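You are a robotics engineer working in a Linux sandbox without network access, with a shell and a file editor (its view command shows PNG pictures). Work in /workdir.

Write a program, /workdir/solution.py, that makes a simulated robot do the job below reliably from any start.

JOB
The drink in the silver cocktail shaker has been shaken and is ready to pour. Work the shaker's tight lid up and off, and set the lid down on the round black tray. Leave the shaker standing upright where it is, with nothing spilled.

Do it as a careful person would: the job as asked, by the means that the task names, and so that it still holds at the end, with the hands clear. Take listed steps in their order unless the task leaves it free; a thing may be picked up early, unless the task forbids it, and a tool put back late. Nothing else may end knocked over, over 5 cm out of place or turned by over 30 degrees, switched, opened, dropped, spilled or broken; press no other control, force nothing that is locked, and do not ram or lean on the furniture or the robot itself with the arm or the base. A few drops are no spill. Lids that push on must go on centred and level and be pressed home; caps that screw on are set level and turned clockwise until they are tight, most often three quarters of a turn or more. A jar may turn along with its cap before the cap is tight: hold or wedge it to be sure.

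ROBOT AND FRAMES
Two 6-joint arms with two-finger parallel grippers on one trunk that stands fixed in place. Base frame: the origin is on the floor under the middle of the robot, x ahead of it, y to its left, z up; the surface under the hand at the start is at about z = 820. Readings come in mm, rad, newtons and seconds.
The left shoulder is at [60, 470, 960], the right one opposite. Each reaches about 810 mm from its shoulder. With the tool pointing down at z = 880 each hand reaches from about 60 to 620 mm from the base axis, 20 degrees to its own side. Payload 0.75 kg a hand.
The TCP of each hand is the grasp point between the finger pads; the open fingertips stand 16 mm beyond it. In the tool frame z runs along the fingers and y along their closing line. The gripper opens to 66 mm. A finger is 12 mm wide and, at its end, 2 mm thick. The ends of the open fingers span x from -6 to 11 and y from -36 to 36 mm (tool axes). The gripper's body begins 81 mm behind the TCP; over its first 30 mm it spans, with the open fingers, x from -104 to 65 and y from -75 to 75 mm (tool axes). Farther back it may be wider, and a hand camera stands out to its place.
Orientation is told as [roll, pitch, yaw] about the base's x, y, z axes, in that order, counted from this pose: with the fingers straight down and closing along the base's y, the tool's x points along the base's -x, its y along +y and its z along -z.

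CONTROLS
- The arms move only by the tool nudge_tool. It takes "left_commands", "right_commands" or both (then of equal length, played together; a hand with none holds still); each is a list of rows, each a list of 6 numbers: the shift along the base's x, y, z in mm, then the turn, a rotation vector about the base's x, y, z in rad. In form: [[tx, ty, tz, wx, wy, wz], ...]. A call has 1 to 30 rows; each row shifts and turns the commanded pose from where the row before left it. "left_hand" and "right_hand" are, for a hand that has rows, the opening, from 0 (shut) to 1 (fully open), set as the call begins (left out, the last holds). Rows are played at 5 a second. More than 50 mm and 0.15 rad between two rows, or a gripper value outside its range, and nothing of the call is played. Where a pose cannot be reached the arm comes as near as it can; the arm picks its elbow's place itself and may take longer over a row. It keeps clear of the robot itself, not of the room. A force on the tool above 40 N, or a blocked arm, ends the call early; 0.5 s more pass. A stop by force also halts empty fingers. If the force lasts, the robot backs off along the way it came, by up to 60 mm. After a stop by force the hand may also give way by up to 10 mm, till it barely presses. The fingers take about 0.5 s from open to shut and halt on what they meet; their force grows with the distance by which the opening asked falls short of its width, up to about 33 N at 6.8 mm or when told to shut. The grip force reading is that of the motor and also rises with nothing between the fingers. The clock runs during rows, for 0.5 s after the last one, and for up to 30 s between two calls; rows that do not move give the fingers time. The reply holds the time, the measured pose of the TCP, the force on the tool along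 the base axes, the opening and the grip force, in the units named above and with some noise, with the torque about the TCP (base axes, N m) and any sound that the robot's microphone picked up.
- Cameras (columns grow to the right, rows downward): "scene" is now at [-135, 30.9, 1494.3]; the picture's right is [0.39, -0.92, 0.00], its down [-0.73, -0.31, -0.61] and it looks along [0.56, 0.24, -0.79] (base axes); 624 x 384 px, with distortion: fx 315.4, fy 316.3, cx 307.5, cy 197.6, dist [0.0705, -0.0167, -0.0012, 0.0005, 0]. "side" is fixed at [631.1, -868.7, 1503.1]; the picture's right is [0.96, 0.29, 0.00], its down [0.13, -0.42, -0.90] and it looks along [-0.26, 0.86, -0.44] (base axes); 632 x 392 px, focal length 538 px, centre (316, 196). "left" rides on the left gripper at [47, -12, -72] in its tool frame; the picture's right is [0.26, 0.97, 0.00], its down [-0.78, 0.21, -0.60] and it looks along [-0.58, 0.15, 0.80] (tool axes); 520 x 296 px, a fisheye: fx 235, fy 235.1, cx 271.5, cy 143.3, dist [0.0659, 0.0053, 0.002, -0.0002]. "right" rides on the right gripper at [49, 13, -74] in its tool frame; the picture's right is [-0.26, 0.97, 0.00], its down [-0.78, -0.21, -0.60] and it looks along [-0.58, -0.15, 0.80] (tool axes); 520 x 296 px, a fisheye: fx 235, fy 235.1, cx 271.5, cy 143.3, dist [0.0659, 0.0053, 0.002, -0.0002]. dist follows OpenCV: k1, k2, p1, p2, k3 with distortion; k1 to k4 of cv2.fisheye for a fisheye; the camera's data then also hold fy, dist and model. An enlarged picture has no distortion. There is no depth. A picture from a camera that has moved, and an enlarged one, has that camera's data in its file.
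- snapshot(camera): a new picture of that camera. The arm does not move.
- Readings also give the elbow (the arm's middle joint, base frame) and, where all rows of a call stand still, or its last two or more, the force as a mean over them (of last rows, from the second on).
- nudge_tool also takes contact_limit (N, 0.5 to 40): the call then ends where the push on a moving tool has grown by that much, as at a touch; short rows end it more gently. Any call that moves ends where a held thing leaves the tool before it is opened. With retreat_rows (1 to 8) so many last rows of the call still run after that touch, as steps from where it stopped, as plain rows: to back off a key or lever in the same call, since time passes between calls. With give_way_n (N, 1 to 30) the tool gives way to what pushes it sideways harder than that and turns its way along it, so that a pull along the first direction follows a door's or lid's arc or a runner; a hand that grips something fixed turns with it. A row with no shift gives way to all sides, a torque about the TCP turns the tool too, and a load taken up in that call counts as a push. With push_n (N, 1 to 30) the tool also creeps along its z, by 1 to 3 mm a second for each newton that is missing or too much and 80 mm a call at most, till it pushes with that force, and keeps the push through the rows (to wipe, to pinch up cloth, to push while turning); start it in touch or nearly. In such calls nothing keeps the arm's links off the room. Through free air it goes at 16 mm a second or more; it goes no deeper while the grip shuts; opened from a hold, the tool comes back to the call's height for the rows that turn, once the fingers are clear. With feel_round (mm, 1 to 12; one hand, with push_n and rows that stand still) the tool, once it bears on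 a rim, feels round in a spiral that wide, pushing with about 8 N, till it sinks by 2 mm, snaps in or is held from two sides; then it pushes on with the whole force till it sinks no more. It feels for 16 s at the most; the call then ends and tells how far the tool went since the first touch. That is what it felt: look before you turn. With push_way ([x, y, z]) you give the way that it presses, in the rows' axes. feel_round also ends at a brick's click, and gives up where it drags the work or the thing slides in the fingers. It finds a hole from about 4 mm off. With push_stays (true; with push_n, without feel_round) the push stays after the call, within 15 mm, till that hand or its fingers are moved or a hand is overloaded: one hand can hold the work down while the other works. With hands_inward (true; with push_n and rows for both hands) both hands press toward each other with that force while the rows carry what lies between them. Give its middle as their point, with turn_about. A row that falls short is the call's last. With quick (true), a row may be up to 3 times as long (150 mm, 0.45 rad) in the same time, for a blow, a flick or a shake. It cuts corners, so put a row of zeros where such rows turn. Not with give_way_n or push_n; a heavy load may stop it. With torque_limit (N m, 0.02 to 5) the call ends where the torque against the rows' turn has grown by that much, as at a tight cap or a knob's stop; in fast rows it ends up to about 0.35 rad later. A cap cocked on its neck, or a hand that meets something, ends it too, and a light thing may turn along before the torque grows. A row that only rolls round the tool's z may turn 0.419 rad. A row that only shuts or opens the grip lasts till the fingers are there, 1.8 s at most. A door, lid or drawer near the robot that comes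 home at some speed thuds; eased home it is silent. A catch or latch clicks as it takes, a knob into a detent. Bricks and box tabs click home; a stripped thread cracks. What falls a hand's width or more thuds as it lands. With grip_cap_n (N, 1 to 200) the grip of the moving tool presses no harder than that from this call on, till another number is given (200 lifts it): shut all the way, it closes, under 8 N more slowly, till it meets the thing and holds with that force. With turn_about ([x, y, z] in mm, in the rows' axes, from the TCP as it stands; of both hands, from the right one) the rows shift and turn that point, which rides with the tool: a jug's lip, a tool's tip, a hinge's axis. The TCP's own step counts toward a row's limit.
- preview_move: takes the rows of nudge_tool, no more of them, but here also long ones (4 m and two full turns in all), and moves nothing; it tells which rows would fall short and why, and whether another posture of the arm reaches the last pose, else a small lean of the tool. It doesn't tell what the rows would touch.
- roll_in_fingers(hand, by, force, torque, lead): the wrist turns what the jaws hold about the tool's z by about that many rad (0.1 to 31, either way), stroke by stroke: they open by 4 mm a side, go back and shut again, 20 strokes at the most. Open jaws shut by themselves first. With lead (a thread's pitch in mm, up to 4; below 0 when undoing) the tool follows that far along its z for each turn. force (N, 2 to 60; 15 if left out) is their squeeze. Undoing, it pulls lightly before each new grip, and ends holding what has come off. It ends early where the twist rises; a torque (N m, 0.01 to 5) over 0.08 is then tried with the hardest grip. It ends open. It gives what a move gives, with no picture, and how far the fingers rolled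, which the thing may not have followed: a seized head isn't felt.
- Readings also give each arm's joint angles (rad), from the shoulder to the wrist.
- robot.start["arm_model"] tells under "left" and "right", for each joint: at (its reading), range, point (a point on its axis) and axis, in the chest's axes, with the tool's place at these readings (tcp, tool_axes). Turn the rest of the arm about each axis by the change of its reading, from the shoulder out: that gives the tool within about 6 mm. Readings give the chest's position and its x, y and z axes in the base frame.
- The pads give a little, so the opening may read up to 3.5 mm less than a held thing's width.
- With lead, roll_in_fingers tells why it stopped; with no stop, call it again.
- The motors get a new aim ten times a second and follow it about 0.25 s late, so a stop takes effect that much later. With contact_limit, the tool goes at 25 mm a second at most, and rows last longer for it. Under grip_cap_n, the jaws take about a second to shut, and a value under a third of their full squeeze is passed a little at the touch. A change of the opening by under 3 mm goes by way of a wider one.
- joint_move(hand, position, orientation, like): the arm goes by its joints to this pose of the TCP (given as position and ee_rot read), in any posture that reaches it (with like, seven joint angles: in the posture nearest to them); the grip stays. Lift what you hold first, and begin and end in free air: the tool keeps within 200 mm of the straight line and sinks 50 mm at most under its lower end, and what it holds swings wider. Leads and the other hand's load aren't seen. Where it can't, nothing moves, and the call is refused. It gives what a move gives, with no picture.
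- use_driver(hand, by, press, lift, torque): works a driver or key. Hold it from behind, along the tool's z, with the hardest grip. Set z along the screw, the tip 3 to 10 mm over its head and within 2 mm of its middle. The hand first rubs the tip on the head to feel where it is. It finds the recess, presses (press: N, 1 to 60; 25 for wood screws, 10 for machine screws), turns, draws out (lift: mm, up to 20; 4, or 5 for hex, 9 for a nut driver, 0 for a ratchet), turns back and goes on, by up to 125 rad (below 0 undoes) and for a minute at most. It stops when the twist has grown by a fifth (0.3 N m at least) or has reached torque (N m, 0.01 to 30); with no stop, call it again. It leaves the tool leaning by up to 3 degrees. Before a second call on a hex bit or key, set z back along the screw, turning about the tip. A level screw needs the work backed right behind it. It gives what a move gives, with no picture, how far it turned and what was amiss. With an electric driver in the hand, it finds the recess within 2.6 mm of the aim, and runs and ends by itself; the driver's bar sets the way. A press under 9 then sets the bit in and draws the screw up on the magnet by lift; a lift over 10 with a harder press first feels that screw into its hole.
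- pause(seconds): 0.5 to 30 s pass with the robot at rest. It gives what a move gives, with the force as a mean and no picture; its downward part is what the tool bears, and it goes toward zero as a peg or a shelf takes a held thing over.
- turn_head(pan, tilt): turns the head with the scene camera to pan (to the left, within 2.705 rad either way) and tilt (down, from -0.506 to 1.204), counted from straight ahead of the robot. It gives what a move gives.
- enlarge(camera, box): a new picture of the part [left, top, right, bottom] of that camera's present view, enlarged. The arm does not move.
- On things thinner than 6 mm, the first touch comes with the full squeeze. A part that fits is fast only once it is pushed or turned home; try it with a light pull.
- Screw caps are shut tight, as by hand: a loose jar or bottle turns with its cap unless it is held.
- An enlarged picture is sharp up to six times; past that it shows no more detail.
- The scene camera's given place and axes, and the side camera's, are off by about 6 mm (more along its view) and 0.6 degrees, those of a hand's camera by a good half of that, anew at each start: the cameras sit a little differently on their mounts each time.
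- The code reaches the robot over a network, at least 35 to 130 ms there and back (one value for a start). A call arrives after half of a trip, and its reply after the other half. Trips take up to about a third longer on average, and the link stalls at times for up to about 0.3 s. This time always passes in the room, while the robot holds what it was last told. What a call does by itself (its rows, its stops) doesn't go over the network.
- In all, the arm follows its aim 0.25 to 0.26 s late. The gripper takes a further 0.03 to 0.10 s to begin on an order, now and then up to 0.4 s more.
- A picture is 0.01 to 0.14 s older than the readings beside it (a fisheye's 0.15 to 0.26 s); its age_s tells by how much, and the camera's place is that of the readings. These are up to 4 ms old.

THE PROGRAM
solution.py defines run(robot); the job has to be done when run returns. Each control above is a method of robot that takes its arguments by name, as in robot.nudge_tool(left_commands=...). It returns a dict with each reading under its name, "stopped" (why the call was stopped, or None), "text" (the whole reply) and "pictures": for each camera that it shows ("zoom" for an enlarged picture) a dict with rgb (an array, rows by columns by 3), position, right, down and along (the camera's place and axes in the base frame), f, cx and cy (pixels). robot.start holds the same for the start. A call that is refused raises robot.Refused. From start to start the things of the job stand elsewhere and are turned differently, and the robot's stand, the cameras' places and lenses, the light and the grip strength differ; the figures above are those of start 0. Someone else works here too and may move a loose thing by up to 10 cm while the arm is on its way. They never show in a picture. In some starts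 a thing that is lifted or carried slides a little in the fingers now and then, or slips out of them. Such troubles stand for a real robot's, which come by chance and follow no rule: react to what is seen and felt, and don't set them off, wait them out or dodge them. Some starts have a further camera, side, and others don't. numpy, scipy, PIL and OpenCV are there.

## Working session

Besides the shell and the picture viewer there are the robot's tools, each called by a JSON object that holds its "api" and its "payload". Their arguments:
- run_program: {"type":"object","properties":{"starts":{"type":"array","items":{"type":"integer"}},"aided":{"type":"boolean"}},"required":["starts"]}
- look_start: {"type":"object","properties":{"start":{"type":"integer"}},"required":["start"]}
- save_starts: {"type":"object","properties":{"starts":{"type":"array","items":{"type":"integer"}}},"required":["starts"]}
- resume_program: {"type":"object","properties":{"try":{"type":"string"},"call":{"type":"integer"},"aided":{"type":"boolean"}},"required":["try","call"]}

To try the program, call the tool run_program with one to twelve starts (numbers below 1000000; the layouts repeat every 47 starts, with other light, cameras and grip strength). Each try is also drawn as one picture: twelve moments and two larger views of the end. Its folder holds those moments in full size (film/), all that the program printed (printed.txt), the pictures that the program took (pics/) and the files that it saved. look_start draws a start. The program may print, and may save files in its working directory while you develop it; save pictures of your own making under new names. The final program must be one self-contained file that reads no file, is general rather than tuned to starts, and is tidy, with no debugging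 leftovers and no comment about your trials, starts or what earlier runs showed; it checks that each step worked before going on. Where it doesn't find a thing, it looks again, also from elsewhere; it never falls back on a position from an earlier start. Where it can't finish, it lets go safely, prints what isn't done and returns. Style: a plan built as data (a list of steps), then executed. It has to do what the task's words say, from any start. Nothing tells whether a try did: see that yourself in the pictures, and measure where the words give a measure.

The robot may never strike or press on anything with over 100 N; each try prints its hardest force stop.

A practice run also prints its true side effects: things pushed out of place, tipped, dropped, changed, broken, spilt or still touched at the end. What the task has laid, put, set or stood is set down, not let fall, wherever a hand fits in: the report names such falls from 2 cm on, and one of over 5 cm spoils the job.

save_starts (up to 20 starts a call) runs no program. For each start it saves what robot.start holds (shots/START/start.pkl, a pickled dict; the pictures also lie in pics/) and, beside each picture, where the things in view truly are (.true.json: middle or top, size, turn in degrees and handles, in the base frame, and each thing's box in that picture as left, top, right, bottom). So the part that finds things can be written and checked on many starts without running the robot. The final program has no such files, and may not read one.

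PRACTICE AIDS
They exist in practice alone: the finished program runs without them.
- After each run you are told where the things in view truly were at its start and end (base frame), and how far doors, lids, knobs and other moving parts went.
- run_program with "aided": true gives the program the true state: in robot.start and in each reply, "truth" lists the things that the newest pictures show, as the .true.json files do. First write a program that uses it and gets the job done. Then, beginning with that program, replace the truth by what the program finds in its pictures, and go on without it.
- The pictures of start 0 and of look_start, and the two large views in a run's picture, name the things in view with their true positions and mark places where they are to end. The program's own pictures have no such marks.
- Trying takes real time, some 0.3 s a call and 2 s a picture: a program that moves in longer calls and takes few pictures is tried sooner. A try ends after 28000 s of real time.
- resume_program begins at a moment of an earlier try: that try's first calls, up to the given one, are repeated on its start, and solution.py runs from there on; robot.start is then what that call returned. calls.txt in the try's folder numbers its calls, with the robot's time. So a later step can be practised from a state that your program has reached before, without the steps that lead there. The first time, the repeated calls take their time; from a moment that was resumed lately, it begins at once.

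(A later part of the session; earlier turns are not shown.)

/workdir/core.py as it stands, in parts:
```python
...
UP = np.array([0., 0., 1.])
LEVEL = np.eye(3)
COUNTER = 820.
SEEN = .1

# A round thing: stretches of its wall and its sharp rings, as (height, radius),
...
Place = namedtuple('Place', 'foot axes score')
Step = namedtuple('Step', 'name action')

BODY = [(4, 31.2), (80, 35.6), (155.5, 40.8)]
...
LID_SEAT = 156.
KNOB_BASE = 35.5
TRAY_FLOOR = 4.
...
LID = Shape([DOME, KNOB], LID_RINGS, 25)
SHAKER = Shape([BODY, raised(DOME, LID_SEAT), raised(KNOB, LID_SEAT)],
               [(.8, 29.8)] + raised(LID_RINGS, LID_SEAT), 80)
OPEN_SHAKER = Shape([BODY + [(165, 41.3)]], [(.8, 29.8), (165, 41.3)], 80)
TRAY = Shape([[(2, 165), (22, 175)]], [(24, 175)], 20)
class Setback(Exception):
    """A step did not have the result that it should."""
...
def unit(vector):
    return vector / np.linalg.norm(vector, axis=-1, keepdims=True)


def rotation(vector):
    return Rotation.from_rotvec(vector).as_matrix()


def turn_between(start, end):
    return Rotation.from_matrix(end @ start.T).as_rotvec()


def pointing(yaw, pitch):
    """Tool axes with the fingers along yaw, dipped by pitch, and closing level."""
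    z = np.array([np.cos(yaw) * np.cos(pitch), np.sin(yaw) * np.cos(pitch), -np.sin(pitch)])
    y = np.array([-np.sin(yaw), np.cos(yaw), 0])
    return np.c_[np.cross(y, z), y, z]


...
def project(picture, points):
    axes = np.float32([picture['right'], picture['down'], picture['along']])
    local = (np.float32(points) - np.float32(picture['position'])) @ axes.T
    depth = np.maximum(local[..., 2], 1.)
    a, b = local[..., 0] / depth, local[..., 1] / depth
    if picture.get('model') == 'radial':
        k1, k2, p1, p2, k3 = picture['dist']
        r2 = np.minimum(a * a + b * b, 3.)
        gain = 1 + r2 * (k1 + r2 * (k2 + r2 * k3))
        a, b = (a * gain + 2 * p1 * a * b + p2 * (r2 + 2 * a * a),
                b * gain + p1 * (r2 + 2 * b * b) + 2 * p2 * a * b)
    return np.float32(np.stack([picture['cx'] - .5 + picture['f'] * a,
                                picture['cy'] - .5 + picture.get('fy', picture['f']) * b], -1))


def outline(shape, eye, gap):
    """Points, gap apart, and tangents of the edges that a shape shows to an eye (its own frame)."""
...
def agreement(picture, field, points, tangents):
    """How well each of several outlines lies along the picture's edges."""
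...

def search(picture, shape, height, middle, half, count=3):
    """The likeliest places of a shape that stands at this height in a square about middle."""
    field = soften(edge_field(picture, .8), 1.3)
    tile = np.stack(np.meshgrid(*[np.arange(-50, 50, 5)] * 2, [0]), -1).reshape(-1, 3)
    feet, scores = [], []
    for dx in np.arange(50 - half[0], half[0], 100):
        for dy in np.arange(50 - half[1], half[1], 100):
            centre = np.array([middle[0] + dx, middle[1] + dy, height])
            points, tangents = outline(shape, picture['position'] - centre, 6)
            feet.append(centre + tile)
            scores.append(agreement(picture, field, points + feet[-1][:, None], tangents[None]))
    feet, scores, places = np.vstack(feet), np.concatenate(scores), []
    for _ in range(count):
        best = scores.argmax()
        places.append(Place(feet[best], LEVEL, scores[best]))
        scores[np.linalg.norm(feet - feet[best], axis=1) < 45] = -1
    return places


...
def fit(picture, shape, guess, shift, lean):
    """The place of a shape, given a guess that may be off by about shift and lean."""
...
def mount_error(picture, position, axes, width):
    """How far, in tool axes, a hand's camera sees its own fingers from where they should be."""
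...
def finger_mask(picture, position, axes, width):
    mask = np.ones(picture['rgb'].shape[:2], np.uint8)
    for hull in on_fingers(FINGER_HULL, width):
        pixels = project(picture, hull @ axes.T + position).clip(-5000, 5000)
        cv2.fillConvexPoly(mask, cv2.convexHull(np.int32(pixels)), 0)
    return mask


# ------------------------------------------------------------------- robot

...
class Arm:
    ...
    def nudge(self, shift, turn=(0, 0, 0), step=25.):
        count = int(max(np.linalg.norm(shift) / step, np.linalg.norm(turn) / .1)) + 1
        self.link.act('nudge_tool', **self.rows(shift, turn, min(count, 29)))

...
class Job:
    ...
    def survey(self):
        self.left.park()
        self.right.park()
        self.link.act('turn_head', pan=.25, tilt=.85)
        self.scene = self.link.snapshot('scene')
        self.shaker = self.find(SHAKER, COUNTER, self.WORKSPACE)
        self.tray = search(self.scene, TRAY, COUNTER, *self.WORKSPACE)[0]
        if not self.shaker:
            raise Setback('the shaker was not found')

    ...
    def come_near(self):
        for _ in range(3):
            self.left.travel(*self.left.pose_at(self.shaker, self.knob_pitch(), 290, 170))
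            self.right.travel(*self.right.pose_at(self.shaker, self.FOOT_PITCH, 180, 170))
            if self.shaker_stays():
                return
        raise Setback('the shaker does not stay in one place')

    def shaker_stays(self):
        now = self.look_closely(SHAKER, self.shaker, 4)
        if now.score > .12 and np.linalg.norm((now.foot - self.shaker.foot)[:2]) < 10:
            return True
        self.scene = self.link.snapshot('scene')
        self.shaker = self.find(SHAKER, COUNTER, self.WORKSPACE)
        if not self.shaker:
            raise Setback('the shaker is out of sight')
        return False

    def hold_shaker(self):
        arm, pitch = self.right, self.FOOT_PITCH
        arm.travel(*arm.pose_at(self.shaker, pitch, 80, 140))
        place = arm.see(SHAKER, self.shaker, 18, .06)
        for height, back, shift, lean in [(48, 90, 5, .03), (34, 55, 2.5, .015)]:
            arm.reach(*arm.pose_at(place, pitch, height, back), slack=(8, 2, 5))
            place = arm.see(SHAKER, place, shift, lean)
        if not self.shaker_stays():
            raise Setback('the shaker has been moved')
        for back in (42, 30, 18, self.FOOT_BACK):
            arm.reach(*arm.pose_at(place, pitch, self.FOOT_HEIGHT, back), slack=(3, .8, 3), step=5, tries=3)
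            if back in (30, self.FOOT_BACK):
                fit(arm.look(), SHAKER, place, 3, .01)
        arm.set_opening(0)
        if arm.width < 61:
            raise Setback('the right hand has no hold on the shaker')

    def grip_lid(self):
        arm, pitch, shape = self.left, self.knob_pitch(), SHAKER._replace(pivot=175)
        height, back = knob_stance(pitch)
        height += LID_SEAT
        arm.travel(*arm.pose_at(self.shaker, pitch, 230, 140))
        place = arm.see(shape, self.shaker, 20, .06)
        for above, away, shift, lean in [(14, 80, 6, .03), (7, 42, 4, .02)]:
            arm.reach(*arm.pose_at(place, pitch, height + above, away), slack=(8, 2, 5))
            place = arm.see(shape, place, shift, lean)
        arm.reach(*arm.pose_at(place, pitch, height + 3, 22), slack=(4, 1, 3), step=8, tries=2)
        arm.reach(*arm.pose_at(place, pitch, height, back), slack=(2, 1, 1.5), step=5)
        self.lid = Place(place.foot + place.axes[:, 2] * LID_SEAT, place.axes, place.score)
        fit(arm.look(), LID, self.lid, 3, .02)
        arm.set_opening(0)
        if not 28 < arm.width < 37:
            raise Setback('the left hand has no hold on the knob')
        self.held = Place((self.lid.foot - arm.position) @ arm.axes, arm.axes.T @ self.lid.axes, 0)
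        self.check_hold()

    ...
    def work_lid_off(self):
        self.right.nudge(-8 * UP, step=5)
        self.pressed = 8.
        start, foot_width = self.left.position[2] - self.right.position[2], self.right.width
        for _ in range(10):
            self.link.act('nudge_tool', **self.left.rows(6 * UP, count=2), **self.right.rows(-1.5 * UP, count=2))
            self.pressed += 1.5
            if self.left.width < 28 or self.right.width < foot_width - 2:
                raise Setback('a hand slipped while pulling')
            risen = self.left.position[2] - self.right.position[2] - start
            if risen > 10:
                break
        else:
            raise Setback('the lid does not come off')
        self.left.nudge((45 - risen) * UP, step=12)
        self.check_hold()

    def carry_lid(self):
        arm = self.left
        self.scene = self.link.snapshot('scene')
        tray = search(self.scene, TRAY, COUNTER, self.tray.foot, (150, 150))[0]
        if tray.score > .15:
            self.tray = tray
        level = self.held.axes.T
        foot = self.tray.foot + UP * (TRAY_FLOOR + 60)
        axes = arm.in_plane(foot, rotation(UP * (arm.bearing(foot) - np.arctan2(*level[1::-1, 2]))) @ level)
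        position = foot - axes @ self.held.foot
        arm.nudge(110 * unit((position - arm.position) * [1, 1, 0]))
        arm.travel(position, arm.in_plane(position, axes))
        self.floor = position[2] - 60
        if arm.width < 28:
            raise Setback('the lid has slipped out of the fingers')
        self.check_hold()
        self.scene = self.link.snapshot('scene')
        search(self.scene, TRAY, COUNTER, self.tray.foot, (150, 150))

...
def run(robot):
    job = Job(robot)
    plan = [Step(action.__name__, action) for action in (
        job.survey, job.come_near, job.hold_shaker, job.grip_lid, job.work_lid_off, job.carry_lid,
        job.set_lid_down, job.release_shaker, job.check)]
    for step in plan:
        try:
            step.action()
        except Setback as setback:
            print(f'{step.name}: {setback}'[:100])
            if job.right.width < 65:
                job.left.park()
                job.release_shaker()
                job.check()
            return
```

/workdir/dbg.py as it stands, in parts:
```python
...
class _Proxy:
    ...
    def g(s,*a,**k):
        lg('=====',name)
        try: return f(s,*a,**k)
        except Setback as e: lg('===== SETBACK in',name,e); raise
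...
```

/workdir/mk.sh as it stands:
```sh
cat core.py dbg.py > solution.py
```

View /workdir/runs/014_start9/pics/054_scene.png

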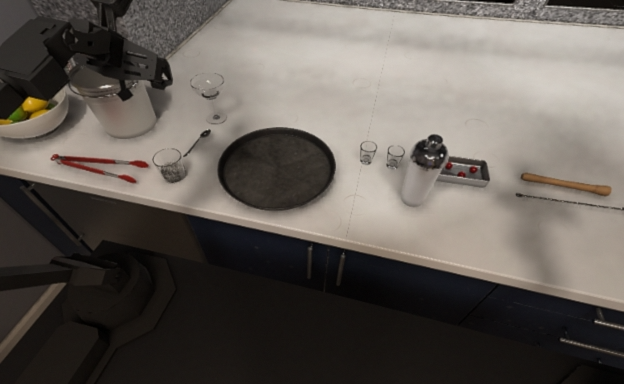

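```bash
cd /workdir && python - <<'EOF'
src=open('core_v1.py').read()
head=src[:src.index('# ------------------------------------------------------------------- robot')]
head=head.replace("""Step = namedtuple('Step', 'name action')
""","""Pose = namedtuple('Pose', 'position axes')
Step = namedtuple('Step', 'name action')
""").replace("SEEN = .1\n","SEEN = .14\n")
head=head.replace('''def search(picture, shape, height, middle, half, count=3):
    """The likeliest places of a shape that stands at this height in a square about middle."""
''','''def search(picture, shape, height, middle, half, axes=LEVEL, count=3):
    """The likeliest places of a shape with its foot at this height in a rectangle about middle."""
''').replace('''            points, tangents = outline(shape, picture['position'] - centre, 6)
            feet.append(centre + tile)
            scores.append(agreement(picture, field, points + feet[-1][:, None], tangents[None]))
''','''            points, tangents = outline(shape, (picture['position'] - centre) @ axes, 6)
            feet.append(centre + tile)
            scores.append(agreement(picture, field, points @ axes.T + feet[-1][:, None], tangents[None] @ axes.T))
''').replace("Place(feet[best], LEVEL, scores[best])","Place(feet[best], axes, scores[best])")
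open('p_head.py','w').write(head)
EOF
cat > p_robot.py <<'EOF'
# ------------------------------------------------------------------- robot

class Link:
    """The robot and its latest readings."""

    def __init__(self, robot):
        self.robot = robot
        self.readings = robot.start

    def act(self, control, **arguments):
        try:
            self.readings = getattr(self.robot, control)(**arguments)
        except self.robot.Refused as refusal:
            raise Setback(f'a move was refused: {refusal}')
        if self.readings['stopped']:
            raise Setback(self.readings['stopped'])

    def snapshot(self, camera):
        return self.robot.snapshot(camera=camera)['pictures'][camera]

    def enlarge(self, camera, box):
        return self.robot.enlarge(camera=camera, box=box)['pictures']['zoom']


class Arm:
    UPPER, FORE, TOOL, CRANK = 306., 300., 200., .196
    SPARE, BEND = 20., .35
    READ_AXES = np.diag([-1., 1., -1.])
    VIEW = [123, 0, 419, 296]
    # The way in to a grip, in tool axes: along it the hand's camera keeps the target in sight.
    WAY = np.array([-np.sin(.44), 0, np.cos(.44)])

    def __init__(self, link, name):
        self.link, self.name = link, name
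        self.side = 1 if name == 'left' else -1
        self.shoulder = np.array([60., 470. * self.side, 960.])
        self.aim = self.pose
        self.opening = 1.
        self.mount, self.mount_score = np.zeros(3), 0.

    def read(self, what):
        return self.link.readings[f'{self.name}_{what}']

    @property
    def position(self):
        return np.array(self.read('position'))

    @property
    def axes(self):
        return Rotation.from_euler('xyz', self.read('ee_rot')).as_matrix() @ self.READ_AXES

    @property
    def pose(self):
        return Pose(self.position, self.axes)

    @property
    def width(self):
        return self.read('width')

    def bearing(self, point):
        return np.arctan2(*(point - self.shoulder)[1::-1])

    def across(self, point):
        return pointing(self.bearing(point), 0)[:, 1]

    def in_plane(self, position, axes):
        """The pose with the fingers turned into the arm's plane: the wrist then never flips."""
        across = self.across(position)
        return Pose(position, rotation(np.cross(across, axes[:, 2]) * -(axes[:, 2] @ across)) @ axes)

    def posture(self, pose):
        """Rough joint angles for a pose, elbow up, and the reach that the arm has to spare."""
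        wrist = pose.position - self.TOOL * pose.axes[:, 2]
        heading, full = self.bearing(wrist), self.UPPER + self.FORE
        span = np.linalg.norm(wrist - self.shoulder)
        rise = np.arcsin((wrist - self.shoulder)[2] / span)
        fold = np.arccos(min(span / full, 1))
        down, _, ahead = pose.axes[:, 2] @ pointing(heading, fold - rise)
        roll = np.arctan2(*self.across(wrist) @ pose.axes[:, :2])
        return [-self.side * heading, np.pi / 2 - rise - fold - self.CRANK, 0., 2 * fold + self.CRANK,
                0., np.arctan2(down, ahead), -self.side * roll], full - span

    def strain(self, pose):
        """How ill a pose suits the arm: it is unsteady near full stretch and with a straight wrist."""
        joints, spare = self.posture(pose)
        return (max(self.SPARE - spare, 0) / 5 + max(self.BEND - abs(joints[5]), 0) * 10
                + max(abs(joints[6]) - 2.8, 0) * 40)

    def stand_off(self, pose, distance):
        """A pose on the way in to a grip, dipped further where the wrist would be straight."""
        for dip in np.arange(0, .6, .03):
            axes = rotation(self.across(pose.position) * dip) @ pose.axes
            station = self.in_plane(pose.position - distance * axes @ self.WAY, axes)
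            if self.posture(station)[0][5] > min(self.BEND, self.posture(pose)[0][5]):
                break
        return station

    def travel(self, pose):
        orientation = Rotation.from_matrix(pose.axes @ self.READ_AXES).as_euler('xyz')
        self.link.act('joint_move', hand=self.name, position=pose.position.tolist(),
                      orientation=orientation.tolist(), like=[float(angle) for angle in self.posture(pose)[0]])
        self.aim = pose

    def rows(self, shift=(0, 0, 0), turn=(0, 0, 0), count=1, rest=1):
        """Rows for a move, which the aim is taken to have made."""
        rows = []
        for _ in range(count):
            aim = self.in_plane(self.aim.position + np.divide(shift, count),
                                rotation(np.divide(turn, count)) @ self.aim.axes)
            rows.append(np.r_[aim.position - self.aim.position, turn_between(self.aim.axes, aim.axes)].tolist())
            self.aim = aim
        return {f'{self.name}_commands': rows + [[0.] * 6] * rest}

    def nudge(self, shift, turn=(0, 0, 0), step=25.):
        count = int(max(np.linalg.norm(shift) / step, np.linalg.norm(turn) / .1)) + 1
        self.link.act('nudge_tool', **self.rows(shift, turn, min(count, 29)))

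    def reach(self, pose, slack, step=25., tries=4):
        """Go to a pose and make up for what the soft joints fall short; slack is ahead, aside and up."""
        frame = rotation(UP * self.bearing(pose.position))
        self.nudge(pose.position - self.position, turn_between(self.axes, pose.axes), step)
        for _ in range(tries):
            miss, turn = (pose.position - self.position) @ frame, turn_between(self.axes, pose.axes)
            off, askew = abs(miss) > slack, np.linalg.norm(turn) > .03
            if not (off.any() or askew):
                return
            self.nudge(frame @ (miss * off), turn * askew, step)
        if np.linalg.norm(pose.position - self.position) > 12:
            raise Setback(f'the {self.name} hand did not get to its place')

    def set_opening(self, opening):
        self.opening = opening
        self.link.act('nudge_tool', **self.rows(count=0, rest=5), **{f'{self.name}_hand': opening})

    def lower_to_rest(self, lowest):
        """Sink until what the hand holds is borne, then take the weight of the arm off it."""
        heights = [self.position[2]]
        while len(heights) < 6 or heights[-4] - heights[-1] > 6:
            if heights[-1] < lowest:
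                raise Setback('the lid met nothing to rest on')
            self.nudge(-5 * UP, step=3)
            heights.append(self.position[2])
        self.nudge((19 - heights[-4] + heights[-1]) * UP, step=6)

    def withdraw(self):
        """Leave a grip the way the hand came, first lifting the aim through the joints' friction."""
        start, way = self.position[2], self.axes @ self.WAY
        for _ in range(6):
            self.nudge(4 * UP)
            if self.position[2] > start + .6:
                break
        self.nudge(-25 * way + 3 * UP, step=6)
        self.nudge(-70 * way + 45 * UP)

    def tucked(self, bearing):
        return Pose(self.shoulder + rotation(UP * bearing) @ [330, 0, 200], pointing(bearing, .8))

    def park(self):
        if np.linalg.norm(self.position - self.tucked(0).position) > 30:
            self.travel(self.tucked(0))

    def look(self):
        """A picture from the hand's camera, its place corrected and the fingers masked."""
        picture = self.link.enlarge(self.name, self.VIEW)
        hand = self.position, self.axes, self.width
        if self.width > 65 and self.mount_score < .3:
            mount, score = mount_error(picture, *hand)
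            if score > self.mount_score:
                self.mount, self.mount_score = mount, score
        picture = dict(picture, position=picture['position'] - self.axes @ self.mount)
        return dict(picture, mask=finger_mask(picture, *hand))

    def see(self, shape, guess, shift, lean):
        """Where the hand's camera sees a thing, in the terms of this arm's readings."""
        picture = self.look()
        for doubt in (shift, shift + 15):
            place = fit(picture, shape, guess, doubt, lean)
            if place.score > SEEN:
                return place
        raise Setback(f'the {self.name} hand does not see what it is to grip')

    def see_again(self, shape, place):
        """A small correction from close by, where the thing fills the picture and may not be made out."""
        now = fit(self.look(), shape, place, 3, .015)
        return now if now.score > SEEN else place


EOF
cat > p_job.py <<'EOF'
# ------------------------------------------------------------------- grips

# A way to take the lid: the dip of the fingers, their roll (1 or -1) and the part taken,
# 0 for the knob and 1 or -1 for a side of the rim.
Grip = namedtuple('Grip', 'pitch roll part')
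FOOT_PITCH = np.radians(25)
HAND_BODY = np.array([(x, y, z) for x in (-104, -48, 8, 65) for y in (-75, -25, 25, 75) for z in (-81, -130, -180)])


def foot_pose(arm, shaker, height, back):
    """The hand's pose at a height on the shaker's axis, drawn back across it by back."""
    axis = shaker.axes[:, 2]
    point = shaker.foot + axis * height
    ahead = unit(np.cross(arm.across(point), axis))
    axes = np.c_[ahead, np.cross(axis, ahead), axis] @ pointing(0, FOOT_PITCH)
    for _ in range(3):
        fingers, across = axes[:, 2], arm.across(point)
        axes = rotation(-axis * (fingers @ across) / (np.cross(axis, fingers) @ across)) @ axes
    return Pose(point - back * ahead, axes)


def lid_pose(arm, lid, grip):
    """The hand's pose for a grip: fingertips just over the dome and past the knob's axis, or astride the rim."""
    axis, position = lid.axes[:, 2], lid.foot
    for _ in range(3):
        z = pointing(arm.bearing(position), grip.pitch)[:, 2]
        y, rise = unit(np.cross(axis, z)), z @ axis
        if grip.part:
            position = lid.foot + grip.part * 43 * y + (8 / max(rise, .3) - 16) * z
        else:
            level = np.sqrt(1 - rise ** 2)
            position = (lid.foot + (KNOB_BASE + 2 - 16 * rise + 7.4 * level) * axis
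                        - max(16 * level + 7.4 * rise - 6, -1) * unit(z - rise * axis))
    return Pose(position, np.c_[np.cross(y, z), y, z] * [grip.roll, grip.roll, 1])


def room(pose, width, shaker):
    """How far a hand, open by width, keeps from the shaker and from the counter and the low things on it."""
    fingers = [(2, side * (width / 2 + 3), z) for side in (-1, 1) for z in (16, -30)]
    points = pose.position + np.vstack([fingers, HAND_BODY]) @ pose.axes.T
    heights = points[:, 2] - COUNTER
    beside = np.maximum(np.linalg.norm((points - shaker.foot)[:, :2], axis=1) - 50, heights - 165)
    return min(beside.min(), heights[:4].min() + 5, heights[4:].min() - 15)


def opening_for(grip):
    return .5 if grip.part else 1.


def grip_cost(arm, lid, grip, shaker):
    pose = lid_pose(arm, lid, grip)
    dip = np.arcsin(-pose.axes[:, 2] @ lid.axes[:, 2])
    if is_upright(lid):
        suits = grip.part == 0 and grip.roll == 1 and .3 < dip < 1.25
    else:
        suits = dip < -.5 if grip.part else -.1 < dip < 1.
    if not suits:
        return np.inf
    space = min(room(arm.stand_off(pose, distance), 66 * opening_for(grip), shaker) for distance in (0, 50, 100))
    return (arm.strain(pose) + arm.strain(Pose(pose.position + LIFT * UP, pose.axes)) + max(12 - space, 0) / 3
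            + abs(dip - (-np.pi / 2 if grip.part else .7)) + abs(arm.posture(pose)[0][6]) / 4)


def choose_grip(arm, lid, shaker):
    grips = [Grip(pitch, roll, part) for pitch in np.radians(np.arange(15, 106, 2.5))
             for roll in (1, -1) for part in (0, 1, -1)]
    cost, grip = min((grip_cost(arm, lid, grip, shaker), grip) for grip in grips)
    if cost > 8:
        raise Setback('the lid lies where the hand cannot take it')
    return grip


def is_upright(place):
    return place.axes[2, 2] > .7


# --------------------------------------------------------------------- job

LIFT = 45.


class Job:
    WORKSPACE = (500, 150), (300, 600)

    def __init__(self, robot):
        self.link = Link(robot)
        self.left, self.right = Arm(self.link, 'left'), Arm(self.link, 'right')
        self.scene = self.shaker = self.tray = self.lid = self.grip = self.held = None
        self.pressed = 0.

    def look_closely(self, shape, guess, shift=10):
        middle = guess.foot + UP * shape.pivot
        size = max(np.vstack(shape.walls).max(), 100) * 1.1
        half = size * self.scene['f'] / np.linalg.norm(middle - self.scene['position'])
        rows, columns = self.scene['rgb'].shape[:2]
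        u, v = project(self.scene, middle)
        u, v = np.clip(u, half, columns - half), np.clip(v, half, rows - half)
        picture = self.link.enlarge('scene', [int(x) for x in (u - half, v - half, u + half, v + half)])
        return fit(picture, shape, guess, [shift, shift, 4], .008)

    def find(self, shape, height, area):
        for guess in search(self.scene, shape, height, *area):
            place = self.look_closely(shape, guess)
            if place.score > .13:
                return Place(place.foot, LEVEL, place.score)
        return None

    def survey(self):
        self.left.park()
        self.right.park()
        self.link.act('turn_head', pan=.25, tilt=.85)
        self.scene = self.link.snapshot('scene')
        self.shaker = self.find(SHAKER, COUNTER, self.WORKSPACE)
        self.tray = search(self.scene, TRAY, COUNTER, *self.WORKSPACE)[0]
        if not self.shaker:
            raise Setback('the shaker was not found')

    def come_near(self):
        for _ in range(3):
            self.lid = Place(self.shaker.foot + UP * LID_SEAT, LEVEL, 0)
            self.grip = choose_grip(self.left, self.lid, self.shaker)
            self.left.travel(self.left.stand_off(lid_pose(self.left, self.lid, self.grip), 220))
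            self.right.travel(foot_pose(self.right, self.shaker, 180, 170))
            if self.shaker_stays():
                return
        raise Setback('the shaker does not stay in one place')

    def shaker_stays(self):
        now = self.look_closely(SHAKER, self.shaker, 4)
        if now.score > .12 and np.linalg.norm((now.foot - self.shaker.foot)[:2]) < 10:
            return True
        self.scene = self.link.snapshot('scene')
        self.shaker = self.find(SHAKER, COUNTER, self.WORKSPACE)
        if not self.shaker:
            raise Setback('the shaker is out of sight')
        return False

    def hold_shaker(self):
        arm = self.right
        arm.travel(foot_pose(arm, self.shaker, 80, 140))
        self.link.act('pause', seconds=.5)
        place = arm.see(SHAKER, self.shaker, 18, .06)
        for height, back, shift, lean in [(48, 90, 5, .03), (34, 55, 2.5, .015)]:
            arm.reach(foot_pose(arm, place, height, back), slack=(8, 2, 5))
            place = arm.see(SHAKER, place, shift, lean)
        if not self.shaker_stays():
            raise Setback('the shaker has been moved')
        for back in (42, 30, 18, 9):
            arm.reach(foot_pose(arm, place, 30, back), slack=(3, .8, 3), step=5, tries=3)
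        arm.set_opening(0)
        if arm.width < 61:
            raise Setback('the right hand has no hold on the shaker')

    def grip_lid(self):
        arm, shape = self.left, LID
        arm.travel(arm.stand_off(lid_pose(arm, self.lid, self.grip), 140))
        self.link.act('pause', seconds=.5)
        lid = arm.see(shape, self.lid, 20, .06)
        self.grip = choose_grip(arm, lid, Place(lid.foot - self.lid.foot + self.shaker.foot, LEVEL, 0))
        for distance, shift, lean in [(80, 6, .03), (45, 4, .02)]:
            arm.reach(arm.stand_off(lid_pose(arm, lid, self.grip), distance), slack=(8, 2, 5))
            lid = arm.see(shape, lid, shift, lean)
        arm.reach(arm.stand_off(lid_pose(arm, lid, self.grip), 22), slack=(4, 1, 3), step=8, tries=2)
        lid = arm.see_again(shape, lid)
        arm.reach(lid_pose(arm, lid, self.grip), slack=(2, 1, 1.5), step=5)
        arm.set_opening(0)
        if not 28 < arm.width < 37:
            raise Setback('the left hand has no hold on the knob')
        self.held = Place((lid.foot - arm.position) @ arm.axes, arm.axes.T @ lid.axes, 0)
        self.check_hold()

    def check_hold(self):
        arm = self.left
        guess = Place(arm.position + arm.axes @ self.held.foot, arm.axes @ self.held.axes, 0)
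        fit(arm.look(), LID, guess, [3, 3, 8], .04)

    def work_lid_off(self):
        self.right.nudge(-8 * UP, step=5)
        self.pressed = 8.
        start, foot_width = self.left.position[2] - self.right.position[2], self.right.width
        for _ in range(10):
            self.link.act('nudge_tool', **self.left.rows(6 * UP, count=2), **self.right.rows(-1.5 * UP, count=2))
            self.pressed += 1.5
            if self.left.width < 28 or self.right.width < foot_width - 2:
                raise Setback('a hand slipped while pulling')
            risen = self.left.position[2] - self.right.position[2] - start
            if risen > 10:
                break
        else:
            raise Setback('the lid does not come off')
        self.left.nudge((LIFT - risen) * UP, step=12)
        self.check_hold()

    def carry_lid(self):
        arm = self.left
        self.scene = self.link.snapshot('scene')
        tray = search(self.scene, TRAY, COUNTER, self.tray.foot, (150, 150))[0]
        if tray.score > .15:
            self.tray = tray
        level = self.held.axes.T
        foot = self.tray.foot + UP * (TRAY_FLOOR + 60)
        axes = rotation(UP * (arm.bearing(foot) - np.arctan2(*level[1::-1, 2]))) @ level
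        position = foot - axes @ self.held.foot
        arm.nudge(110 * unit((position - arm.position) * [1, 1, 0]))
        arm.travel(arm.in_plane(position, axes))
        self.floor = position[2] - 60
        if arm.width < 28:
            raise Setback('the lid has slipped out of the fingers')
        self.check_hold()

    def set_lid_down(self):
        arm = self.left
        arm.nudge(-20 * UP, step=8)
        arm.lower_to_rest(self.floor - 45)
        arm.set_opening(1)
        arm.withdraw()

    def release_shaker(self):
        arm = self.right
        arm.nudge((self.pressed + 5) * UP, step=6)
        arm.set_opening(1)
        arm.withdraw()

    def check(self):
        self.left.park()
        self.right.park()
        self.scene = self.link.snapshot('scene')
        self.look_closely(OPEN_SHAKER, self.shaker)
        self.find(LID, COUNTER + TRAY_FLOOR, (self.tray.foot, (150, 150)))


def run(robot):
    job = Job(robot)
    plan = [Step(action.__name__, action) for action in (
        job.survey, job.come_near, job.hold_shaker, job.grip_lid, job.work_lid_off, job.carry_lid,
        job.set_lid_down, job.release_shaker, job.check)]
    for step in plan:
        try:
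            step.action()
        except Setback as setback:
            print(f'{step.name}: {setback}'[:100])
            if job.right.width < 65:
                job.left.park()
                job.release_shaker()
                job.check()
            return
EOF
echo 'cat p_head.py p_robot.py p_job.py > core.py; cat core.py $1 dbg.py > solution.py' > mk.sh; sh mk.sh
cat > t8.py <<'EOF'
import json,numpy as np,time
from core import *
class L: readings=dict(left_position=[0,0,0],left_ee_rot=[0,0,0],right_position=[0,0,0],right_ee_rot=[0,0,0])
l=Arm(L,'left'); r=Arm(L,'right')
for n in range(30):
    t=[t for t in json.load(open(f'/workdir/shots/{n}/pics/000_scene.true.json'))['things'] if t['name']=='cocktail shaker'][0]
    sh=Place(np.array([*t['centre'][:2],820]),LEVEL,1); lid=Place(sh.foot+UP*156,LEVEL,0)
    t0=time.time(); g=choose_grip(l,lid,sh); p=lid_pose(l,lid,g)
    st=[l.stand_off(p,d) for d in (220,140,80,45,22,0)]
    print(n,t['centre'][:2],round(np.degrees(g.pitch),1),round(grip_cost(l,lid,g,sh),2),'q6',[round(np.degrees(l.posture(s)[0][5])) for s in st],'z',[round(s.position[2]) for s in st],'spare',round(l.posture(p)[1]),'right q6',[round(np.degrees(r.posture(foot_pose(r,sh,h,b))[0][5])) for h,b in ((80,140),(48,90),(34,55),(30,9))],round(time.time()-t0,2))
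a=l.in_plane(np.array([400,0,900.]),pointing(-.9,.5)); print(a.axes[:,2]@l.across(a.position), pointing(-.9,.5)[:,2]@l.across(a.position))
print(l.posture(Pose(np.array([270,106,1090.]),np.diag([-1,1,-1.]))), r.posture(Pose(np.array([261,-126,1090.]),np.diag([-1,1,-1.]))))
EOF
python t8.py
```

```text
0 [358.0, -3.0] 40.0 0.0 q6 [35, 27, 24, 24, 24, 24] z [1086, 1065, 1050, 1041, 1035, 1029] spare 156 right q6 [-36, -39, -37, -32] 0.34
1 [440.0, 78.0] 40.0 0.0 q6 [36, 27, 24, 23, 23, 23] z [1086, 1065, 1050, 1041, 1035, 1029] spare 168 right q6 [-26, -25, -23, -16] 0.36
2 [356.0, 82.0] 40.0 0.0 q6 [42, 30, 24, 22, 21, 20] z [1086, 1065, 1050, 1041, 1035, 1029] spare 218 right q6 [-30, -30, -28, -22] 0.28
3 [490.0, -73.0] 37.5 0.05 q6 [25, 25, 28, 30, 33, 36] z [1076, 1059, 1046, 1039, 1034, 1029] spare 41 right q6 [-34, -35, -33, -28] 0.34
4 [383.0, 34.0] 40.0 0.0 q6 [36, 27, 24, 23, 23, 23] z [1086, 1065, 1050, 1041, 1035, 1029] spare 170 right q6 [-33, -34, -32, -26] 0.31
5 [402.0, -36.0] 40.0 0.0 q6 [32, 27, 26, 27, 27, 29] z [1086, 1065, 1050, 1041, 1035, 1029] spare 109 right q6 [-36, -39, -37, -32] 0.27
6 [422.0, 107.0] 40.0 0.0 q6 [39, 29, 24, 22, 22, 21] z [1086, 1065, 1050, 1041, 1035, 1029] spare 197 right q6 [-25, -23, -20, -14] 0.35
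7 [446.0, -65.0] 40.0 0.0 q6 [31, 29, 29, 31, 33, 35] z [1086, 1065, 1050, 1041, 1035, 1029] spare 64 right q6 [-36, -38, -36, -31] 0.36
8 [430.0, 186.0] 40.0 0.02 q6 [45, 32, 25, 22, 21, 23] z [1086, 1065, 1050, 1041, 1035, 1029] spare 237 right q6 [-16, -13, -9, 1] 0.35
9 [512.0, -126.0] 22.5 0.99 q6 [19, 22, 21, 19, 20, 22] z [1062, 1049, 1035, 1028, 1027, 1026] spare 31 right q6 [-35, -37, -35, -30] 0.44
10 [430.0, -6.0] 40.0 0.0 q6 [32, 27, 26, 26, 27, 28] z [1086, 1065, 1050, 1041, 1035, 1029] spare 116 right q6 [-33, -34, -32, -27] 0.33
11 [506.0, -62.0] 37.5 0.05 q6 [25, 25, 28, 31, 33, 36] z [1076, 1059, 1046, 1039, 1034, 1029] spare 40 right q6 [-32, -33, -31, -25] 0.35
12 [589.0, 47.0] 40.0 0.0 q6 [31, 29, 31, 33, 35, 38] z [1086, 1065, 1050, 1041, 1035, 1029] spare 47 right q6 [-18, -15, -11, -2] 0.38
13 [501.0, -122.0] 25.0 0.26 q6 [21, 23, 21, 22, 23, 21] z [1066, 1052, 1036, 1031, 1028, 1027] spare 34 right q6 [-36, -38, -36, -31] 0.43
14 [383.0, 58.0] 40.0 0.0 q6 [38, 28, 24, 22, 22, 22] z [1086, 1065, 1050, 1041, 1035, 1029] spare 187 right q6 [-31, -31, -29, -23] 0.24
15 [483.0, -65.0] 40.0 0.0 q6 [31, 30, 32, 34, 36, 39] z [1086, 1065, 1050, 1041, 1035, 1029] spare 43 right q6 [-34, -35, -33, -28] 0.28
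16 [505.0, -57.0] 37.5 0.05 q6 [25, 25, 27, 30, 32, 35] z [1076, 1059, 1046, 1039, 1034, 1029] spare 44 right q6 [-32, -33, -31, -25] 0.29
17 [473.0, 106.0] 40.0 0.0 q6 [35, 27, 24, 23, 23, 23] z [1086, 1065, 1050, 1041, 1035, 1029] spare 163 right q6 [-22, -20, -16, -9] 0.26
18 [331.0, -48.0] 40.0 0.0 q6 [33, 27, 25, 25, 25, 26] z [1086, 1065, 1050, 1041, 1035, 1029] spare 133 right q6 [-40, -45, -44, -39] 0.24
19 [502.0, 73.0] 40.0 0.0 q6 [32, 27, 25, 26, 26, 27] z [1086, 1065, 1050, 1041, 1035, 1029] spare 124 right q6 [-23, -21, -18, -10] 0.27
20 [436.0, 136.0] 40.0 0.0 q6 [40, 29, 24, 22, 21, 21] z [1086, 1065, 1050, 1041, 1035, 1029] spare 205 right q6 [-21, -19, -16, -8] 0.3
21 [470.0, -4.0] 40.0 0.0 q6 [31, 27, 27, 28, 29, 30] z [1086, 1065, 1050, 1041, 1035, 1029] spare 94 right q6 [-31, -31, -29, -23] 0.33
22 [477.0, 37.0] 40.0 0.0 q6 [32, 27, 26, 26, 27, 28] z [1086, 1065, 1050, 1041, 1035, 1029] spare 118 right q6 [-27, -27, -24, -18] 0.34
23 [559.0, -79.0] 22.5 0.83 q6 [19, 18, 20, 18, 19, 20] z [1062, 1045, 1035, 1028, 1027, 1026] spare 37 right q6 [-29, -29, -27, -21] 0.41
24 [439.0, 26.0] 40.0 0.0 q6 [33, 27, 25, 25, 25, 26] z [1086, 1065, 1050, 1041, 1035, 1029] spare 133 right q6 [-30, -31, -28, -23] 0.36
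25 [482.0, 31.0] 40.0 0.0 q6 [32, 27, 26, 27, 27, 28] z [1086, 1065, 1050, 1041, 1035, 1029] spare 110 right q6 [-27, -27, -24, -18] 0.36
26 [409.0, -111.0] 40.0 0.0 q6 [31, 29, 31, 33, 35, 38] z [1086, 1065, 1050, 1041, 1035, 1029] spare 47 right q6 [-40, -45, -44, -39] 0.36
27 [575.0, -29.0] 30.0 0.18 q6 [24, 21, 22, 22, 22, 26] z [1072, 1052, 1039, 1033, 1030, 1028] spare 41 right q6 [-25, -24, -21, -14] 0.42
28 [420.0, 189.0] 40.0 0.04 q6 [47, 33, 25, 22, 21, 22] z [1086, 1065, 1050, 1041, 1035, 1029] spare 245 right q6 [-16, -14, -9, 0] 0.34
29 [426.0, -34.0] 40.0 0.0 q6 [31, 27, 27, 28, 29, 30] z [1086, 1065, 1050, 1041, 1035, 1029] spare 98 right q6 [-35, -37, -35, -30] 0.33
0.07804092946232515 0.03907012416869291
([np.float64(1.047518004662921), np.float64(0.21778196766610697), 0.0, np.float64(1.1786296910670173), 0.0, np.float64(1.7451809948566688), np.float64(1.047518004662921)], np.float64(71.68174277870685)) ([np.float64(1.0419992046009385), np.float64(0.13528521699654944), 0.0, np.float64(1.291530346412117), 0.0, np.float64(1.7147770901811266), np.float64(1.0419992046009385)], np.float64(88.6635524148719))
```

```bash
cd /workdir && sed -i 's/rotation(np.cross(across, axes\[:, 2\]) \* -(axes\[:, 2\] @ across))/rotation(np.cross(across, axes[:, 2]) * (axes[:, 2] @ across))/' p_robot.py && sed -i 's/^OPEN_SHAKER = /SEATED_LID = Shape([raised(BODY, -LID_SEAT), DOME, KNOB], LID_RINGS, 25)\nOPEN_SHAKER = /' p_head.py && sed -i 's/arm, shape = self.left, LID/arm, shape = self.left, SEATED_LID/' p_job.py && sh mk.sh && python t8.py | tail -2
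```

```text
3.977792405414699e-05 0.03907012416869291
([np.float64(1.047518004662921), np.float64(0.21778196766610697), 0.0, np.float64(1.1786296910670173), 0.0, np.float64(1.7451809948566688), np.float64(1.047518004662921)], np.float64(71.68174277870685)) ([np.float64(1.0419992046009385), np.float64(0.13528521699654944), 0.0, np.float64(1.291530346412117), 0.0, np.float64(1.7147770901811266), np.float64(1.0419992046009385)], np.float64(88.6635524148719))
```

{"api": "run_program", "payload": {"starts": [8,28,12,20,9,13,23,27], "aided": true}}

```text
start 8: the program ran to its end; ended at 126 s after 90 calls; force stops 0; side effects: none; picture: runs/017_start8/film.png
truly, at the start (base frame, mm): cocktail shaker middle [430.0, 186.0, 903.0], turned 147.0 degrees; round tray middle [529.0, 463.0, 832.0], turned -177.0 degrees; shaker lid middle [430.0, 186.0, 1005.0], turned 147.0 degrees
truly, at the end (base frame, mm): cocktail shaker middle [428.0, 193.0, 903.0], turned 153.0 degrees; round tray middle [529.0, 463.0, 832.0], turned -177.0 degrees; shaker lid middle [523.0, 472.0, 852.0], turned -168.0 degrees; bar spoon middle [605.0, -440.0, 824.0], turned -88.0 degrees; sugar glass middle [430.0, 727.0, 855.0], turned -90.0 degrees; muddler middle [665.0, -420.0, 834.0], turned -93.0 degrees; jigger middle [630.0, -685.0, 864.0], turned -90.0 degrees

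start 28: the program ran to its end; ended at 83 s after 57 calls; force stops 0; side effects: none; picture: runs/017_start28/film.png
truly, at the start (base frame, mm): cocktail shaker middle [420.0, 189.0, 903.0], turned -9.0 degrees; round tray middle [499.0, 448.0, 832.0], turned 86.0 degrees; shaker lid middle [420.0, 189.0, 1005.0], turned -9.0 degrees; bar spoon middle [555.0, -440.0, 824.0], turned -88.0 degrees
truly, at the end (base frame, mm): cocktail shaker middle [428.0, 191.0, 903.0], turned -17.0 degrees; round tray middle [499.0, 448.0, 832.0], turned 86.0 degrees; shaker lid middle [533.0, 451.0, 852.0], turned -93.0 degrees; bar spoon middle [555.0, -440.0, 824.0], turned -88.0 degrees; sugar glass middle [436.0, 700.0, 855.0], turned -90.0 degrees; muddler middle [615.0, -420.0, 834.0], turned -93.0 degrees; jigger middle [580.0, -685.0, 864.0], turned -90.0 degrees
carry_lid: stopped in row 6 (left hand): the held thing left the tool; the commanded pose is now the

start 12: the program ran to its end; ended at 116 s after 86 calls; force stops 0; side effects: none; picture: runs/017_start12/film.png
truly, at the start (base frame, mm): cocktail shaker middle [589.0, 47.0, 903.0], turned 102.0 degrees; round tray middle [598.0, 336.0, 832.0], turned -175.0 degrees; shaker lid middle [589.0, 47.0, 1005.0], turned 102.0 degrees
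truly, at the end (base frame, mm): cocktail shaker middle [591.0, 49.0, 903.0], turned 102.0 degrees; round tray middle [598.0, 336.0, 832.0], turned -175.0 degrees; sugar glass middle [480.0, 597.0, 855.0], turned -90.0 degrees; shaker lid middle [605.0, 346.0, 852.0], turned 132.0 degrees; bar spoon middle [655.0, -490.0, 824.0], turned -88.0 degrees; teaspoon middle [625.0, 597.0, 827.0], turned -10.0 degrees
truly, parts that move: right glass cupboard door turns from 0 (shut) to 108 (open) degrees: 0 at the start, 0 to 0 on the way, 0 at the end

start 20: the program ran to its end; ended at 113 s after 85 calls; force stops 0; side effects: none; picture: runs/017_start20/film.png
truly, at the start (base frame, mm): cocktail shaker middle [436.0, 136.0, 903.0], turned 141.0 degrees; round tray middle [513.0, 399.0, 832.0], turned 180.0 degrees; shaker lid middle [436.0, 136.0, 1005.0], turned 141.0 degrees; shot glass middle [635.0, 149.0, 850.0], turned -90.0 degrees; cocktail cherry middle [629.0, -134.0, 833.0], turned -40.0 degrees; shot glass middle [635.0, 69.0, 850.0], turned -90.0 degrees; sugar glass middle [430.0, 689.0, 855.0], turned -90.0 degrees
truly, at the end (base frame, mm): cocktail shaker middle [439.0, 139.0, 903.0], turned 140.0 degrees; round tray middle [513.0, 399.0, 832.0], turned 180.0 degrees; shaker lid middle [528.0, 447.0, 852.0], turned -177.0 degrees; sugar glass middle [430.0, 689.0, 855.0], turned -90.0 degrees; bar spoon middle [605.0, -490.0, 824.0], turned -88.0 degrees; muddler middle [665.0, -470.0, 834.0], turned -93.0 degrees; teaspoon middle [575.0, 689.0, 827.0], turned -10.0 degrees
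truly, parts that move: ice bucket handle turns from 93 (shut) to -93 (open) degrees: 93 at the start, 93 to 93 on the way, 93 at the end

start 9: the program ran to its end; ended at 107 s after 76 calls; force stops 0; side effects: none; picture: runs/017_start9/film.png
truly, at the start (base frame, mm): cocktail shaker middle [512.0, -126.0, 903.0], turned 106.0 degrees; round tray middle [532.0, 278.0, 832.0], turned 176.0 degrees; shaker lid middle [512.0, -126.0, 1005.0], turned 106.0 degrees; shot glass middle [635.0, 23.0, 850.0], turned -90.0 degrees; shot glass middle [635.0, -57.0, 850.0], turned -90.0 degrees
truly, at the end (base frame, mm): cocktail shaker middle [514.0, -120.0, 903.0], turned 111.0 degrees; round tray middle [532.0, 278.0, 832.0], turned 176.0 degrees; sugar glass middle [430.0, 563.0, 855.0], turned -90.0 degrees; bar spoon middle [605.0, -540.0, 824.0], turned -88.0 degrees; shaker lid middle [524.0, 271.0, 852.0], turned 141.0 degrees; teaspoon middle [575.0, 563.0, 827.0], turned -10.0 degrees; muddler middle [665.0, -520.0, 834.0], turned -93.0 degrees; ice bucket handle middle [546.0, 821.0, 987.0], turned to 93.0 degrees (shut 93.0, open -93.0); cocktail glass middle [720.0, 563.0, 890.0], turned -90.0 degrees; cocktail cherry middle [629.0, -252.0, 833.0], turned 60.0 degrees; cocktail cherry middle [661.0, -286.0, 833.0], turned 110.0 degrees
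truly, parts that move: ice bucket handle turns from 93 (shut) to -93 (open) degrees: 93 at the start, 93 to 93 on the way, 93 at the end; right glass cupboard door turns from 0 (shut) to 108 (open) degrees: 0 at the start, 0 to 0 on the way, 0 at the end

start 13: the program ran to its end; ended at 111 s after 81 calls; force stops 0; side effects: none; picture: runs/017_start13/film.png
truly, at the start (base frame, mm): cocktail shaker middle [501.0, -122.0, 903.0], turned 97.0 degrees; round tray middle [653.0, 233.0, 832.0], turned -3.0 degrees; shaker lid middle [501.0, -122.0, 1005.0], turned 97.0 degrees
truly, at the end (base frame, mm): cocktail shaker middle [503.0, -119.0, 903.0], turned 96.0 degrees; round tray middle [653.0, 233.0, 832.0], turned -3.0 degrees; sugar glass middle [480.0, 550.0, 855.0], turned -90.0 degrees; teaspoon middle [625.0, 550.0, 827.0], turned -10.0 degrees; bar spoon middle [655.0, -540.0, 824.0], turned -88.0 degrees; ice bucket handle middle [596.0, 821.0, 987.0], turned to 93.0 degrees (shut 93.0, open -93.0); tongs middle [460.0, 765.0, 835.0], turned -87.0 degrees
truly, parts that move: ice bucket handle turns from 93 (shut) to -93 (open) degrees: 93 at the start, 93 to 93 on the way, 93 at the end; right glass cupboard door turns from 0 (shut) to 108 (open) degrees: 0 at the start, 0 to 0 on the way, 0 at the end

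start 23: the program ran to its end; ended at 81 s after 56 calls; force stops 1, the hardest at 40 N; side effects: shaker tipped; spilled 150 ml or g; shaker was pushed out of place; shaker/cap is still touched; something was spilt; picture: runs/017_start23/film.png
truly, at the start (base frame, mm): cocktail shaker middle [559.0, -79.0, 903.0], turned 129.0 degrees; round tray middle [585.0, 322.0, 832.0], turned -96.0 degrees; shaker lid middle [559.0, -79.0, 1005.0], turned 129.0 degrees; cocktail cherry middle [679.0, -202.0, 833.0], turned 60.0 degrees; cocktail cherry middle [679.0, -134.0, 833.0], turned -40.0 degrees; garnish dish middle [695.0, -170.0, 835.0], turned -88.0 degrees; cocktail cherry middle [711.0, -236.0, 833.0], turned 110.0 degrees; cocktail cherry middle [711.0, -168.0, 833.0], turned 10.0 degrees
truly, at the end (base frame, mm): cocktail shaker middle [550.0, -622.0, 856.0], turned -94.0 degrees; round tray middle [585.0, 322.0, 832.0], turned -96.0 degrees; shaker lid middle [391.0, 469.0, 1133.0], turned 165.0 degrees; sugar glass middle [480.0, 620.0, 855.0], turned -90.0 degrees; bar spoon middle [655.0, -490.0, 824.0], turned -88.0 degrees; teaspoon middle [625.0, 620.0, 827.0], turned -10.0 degrees; muddler middle [715.0, -470.0, 834.0], turned -93.0 degrees
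truly, parts that move: right glass cupboard door turns from 0 (shut) to 108 (open) degrees: 0 at the start, 0 to 0 on the way, 0 at the end
work_lid_off: stopped in row 3 (left hand): the force on the tool passed its limit at 40 N (the read

start 27: the program ran to its end; ended at 113 s after 83 calls; force stops 0; side effects: none; picture: runs/017_start27/film.png
truly, at the start (base frame, mm): cocktail shaker middle [575.0, -29.0, 903.0], turned 11.0 degrees; round tray middle [536.0, 383.0, 832.0], turned -91.0 degrees; shaker lid middle [575.0, -29.0, 1005.0], turned 11.0 degrees
truly, at the end (base frame, mm): cocktail shaker middle [582.0, -29.0, 903.0], turned 9.0 degrees; round tray middle [536.0, 383.0, 832.0], turned -91.0 degrees; shaker lid middle [518.0, 400.0, 852.0], turned 45.0 degrees; sugar glass middle [480.0, 682.0, 855.0], turned -90.0 degrees; bar spoon middle [655.0, -490.0, 824.0], turned -88.0 degrees
truly, parts that move: right glass cupboard door turns from 0 (shut) to 108 (open) degrees: 0 at the start, 0 to 0 on the way, 0 at the end; left glass cupboard door turns from 0 (shut) to 108 (open) degrees: 0 at the start, 0 to 0 on the way, 0 at the end
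```

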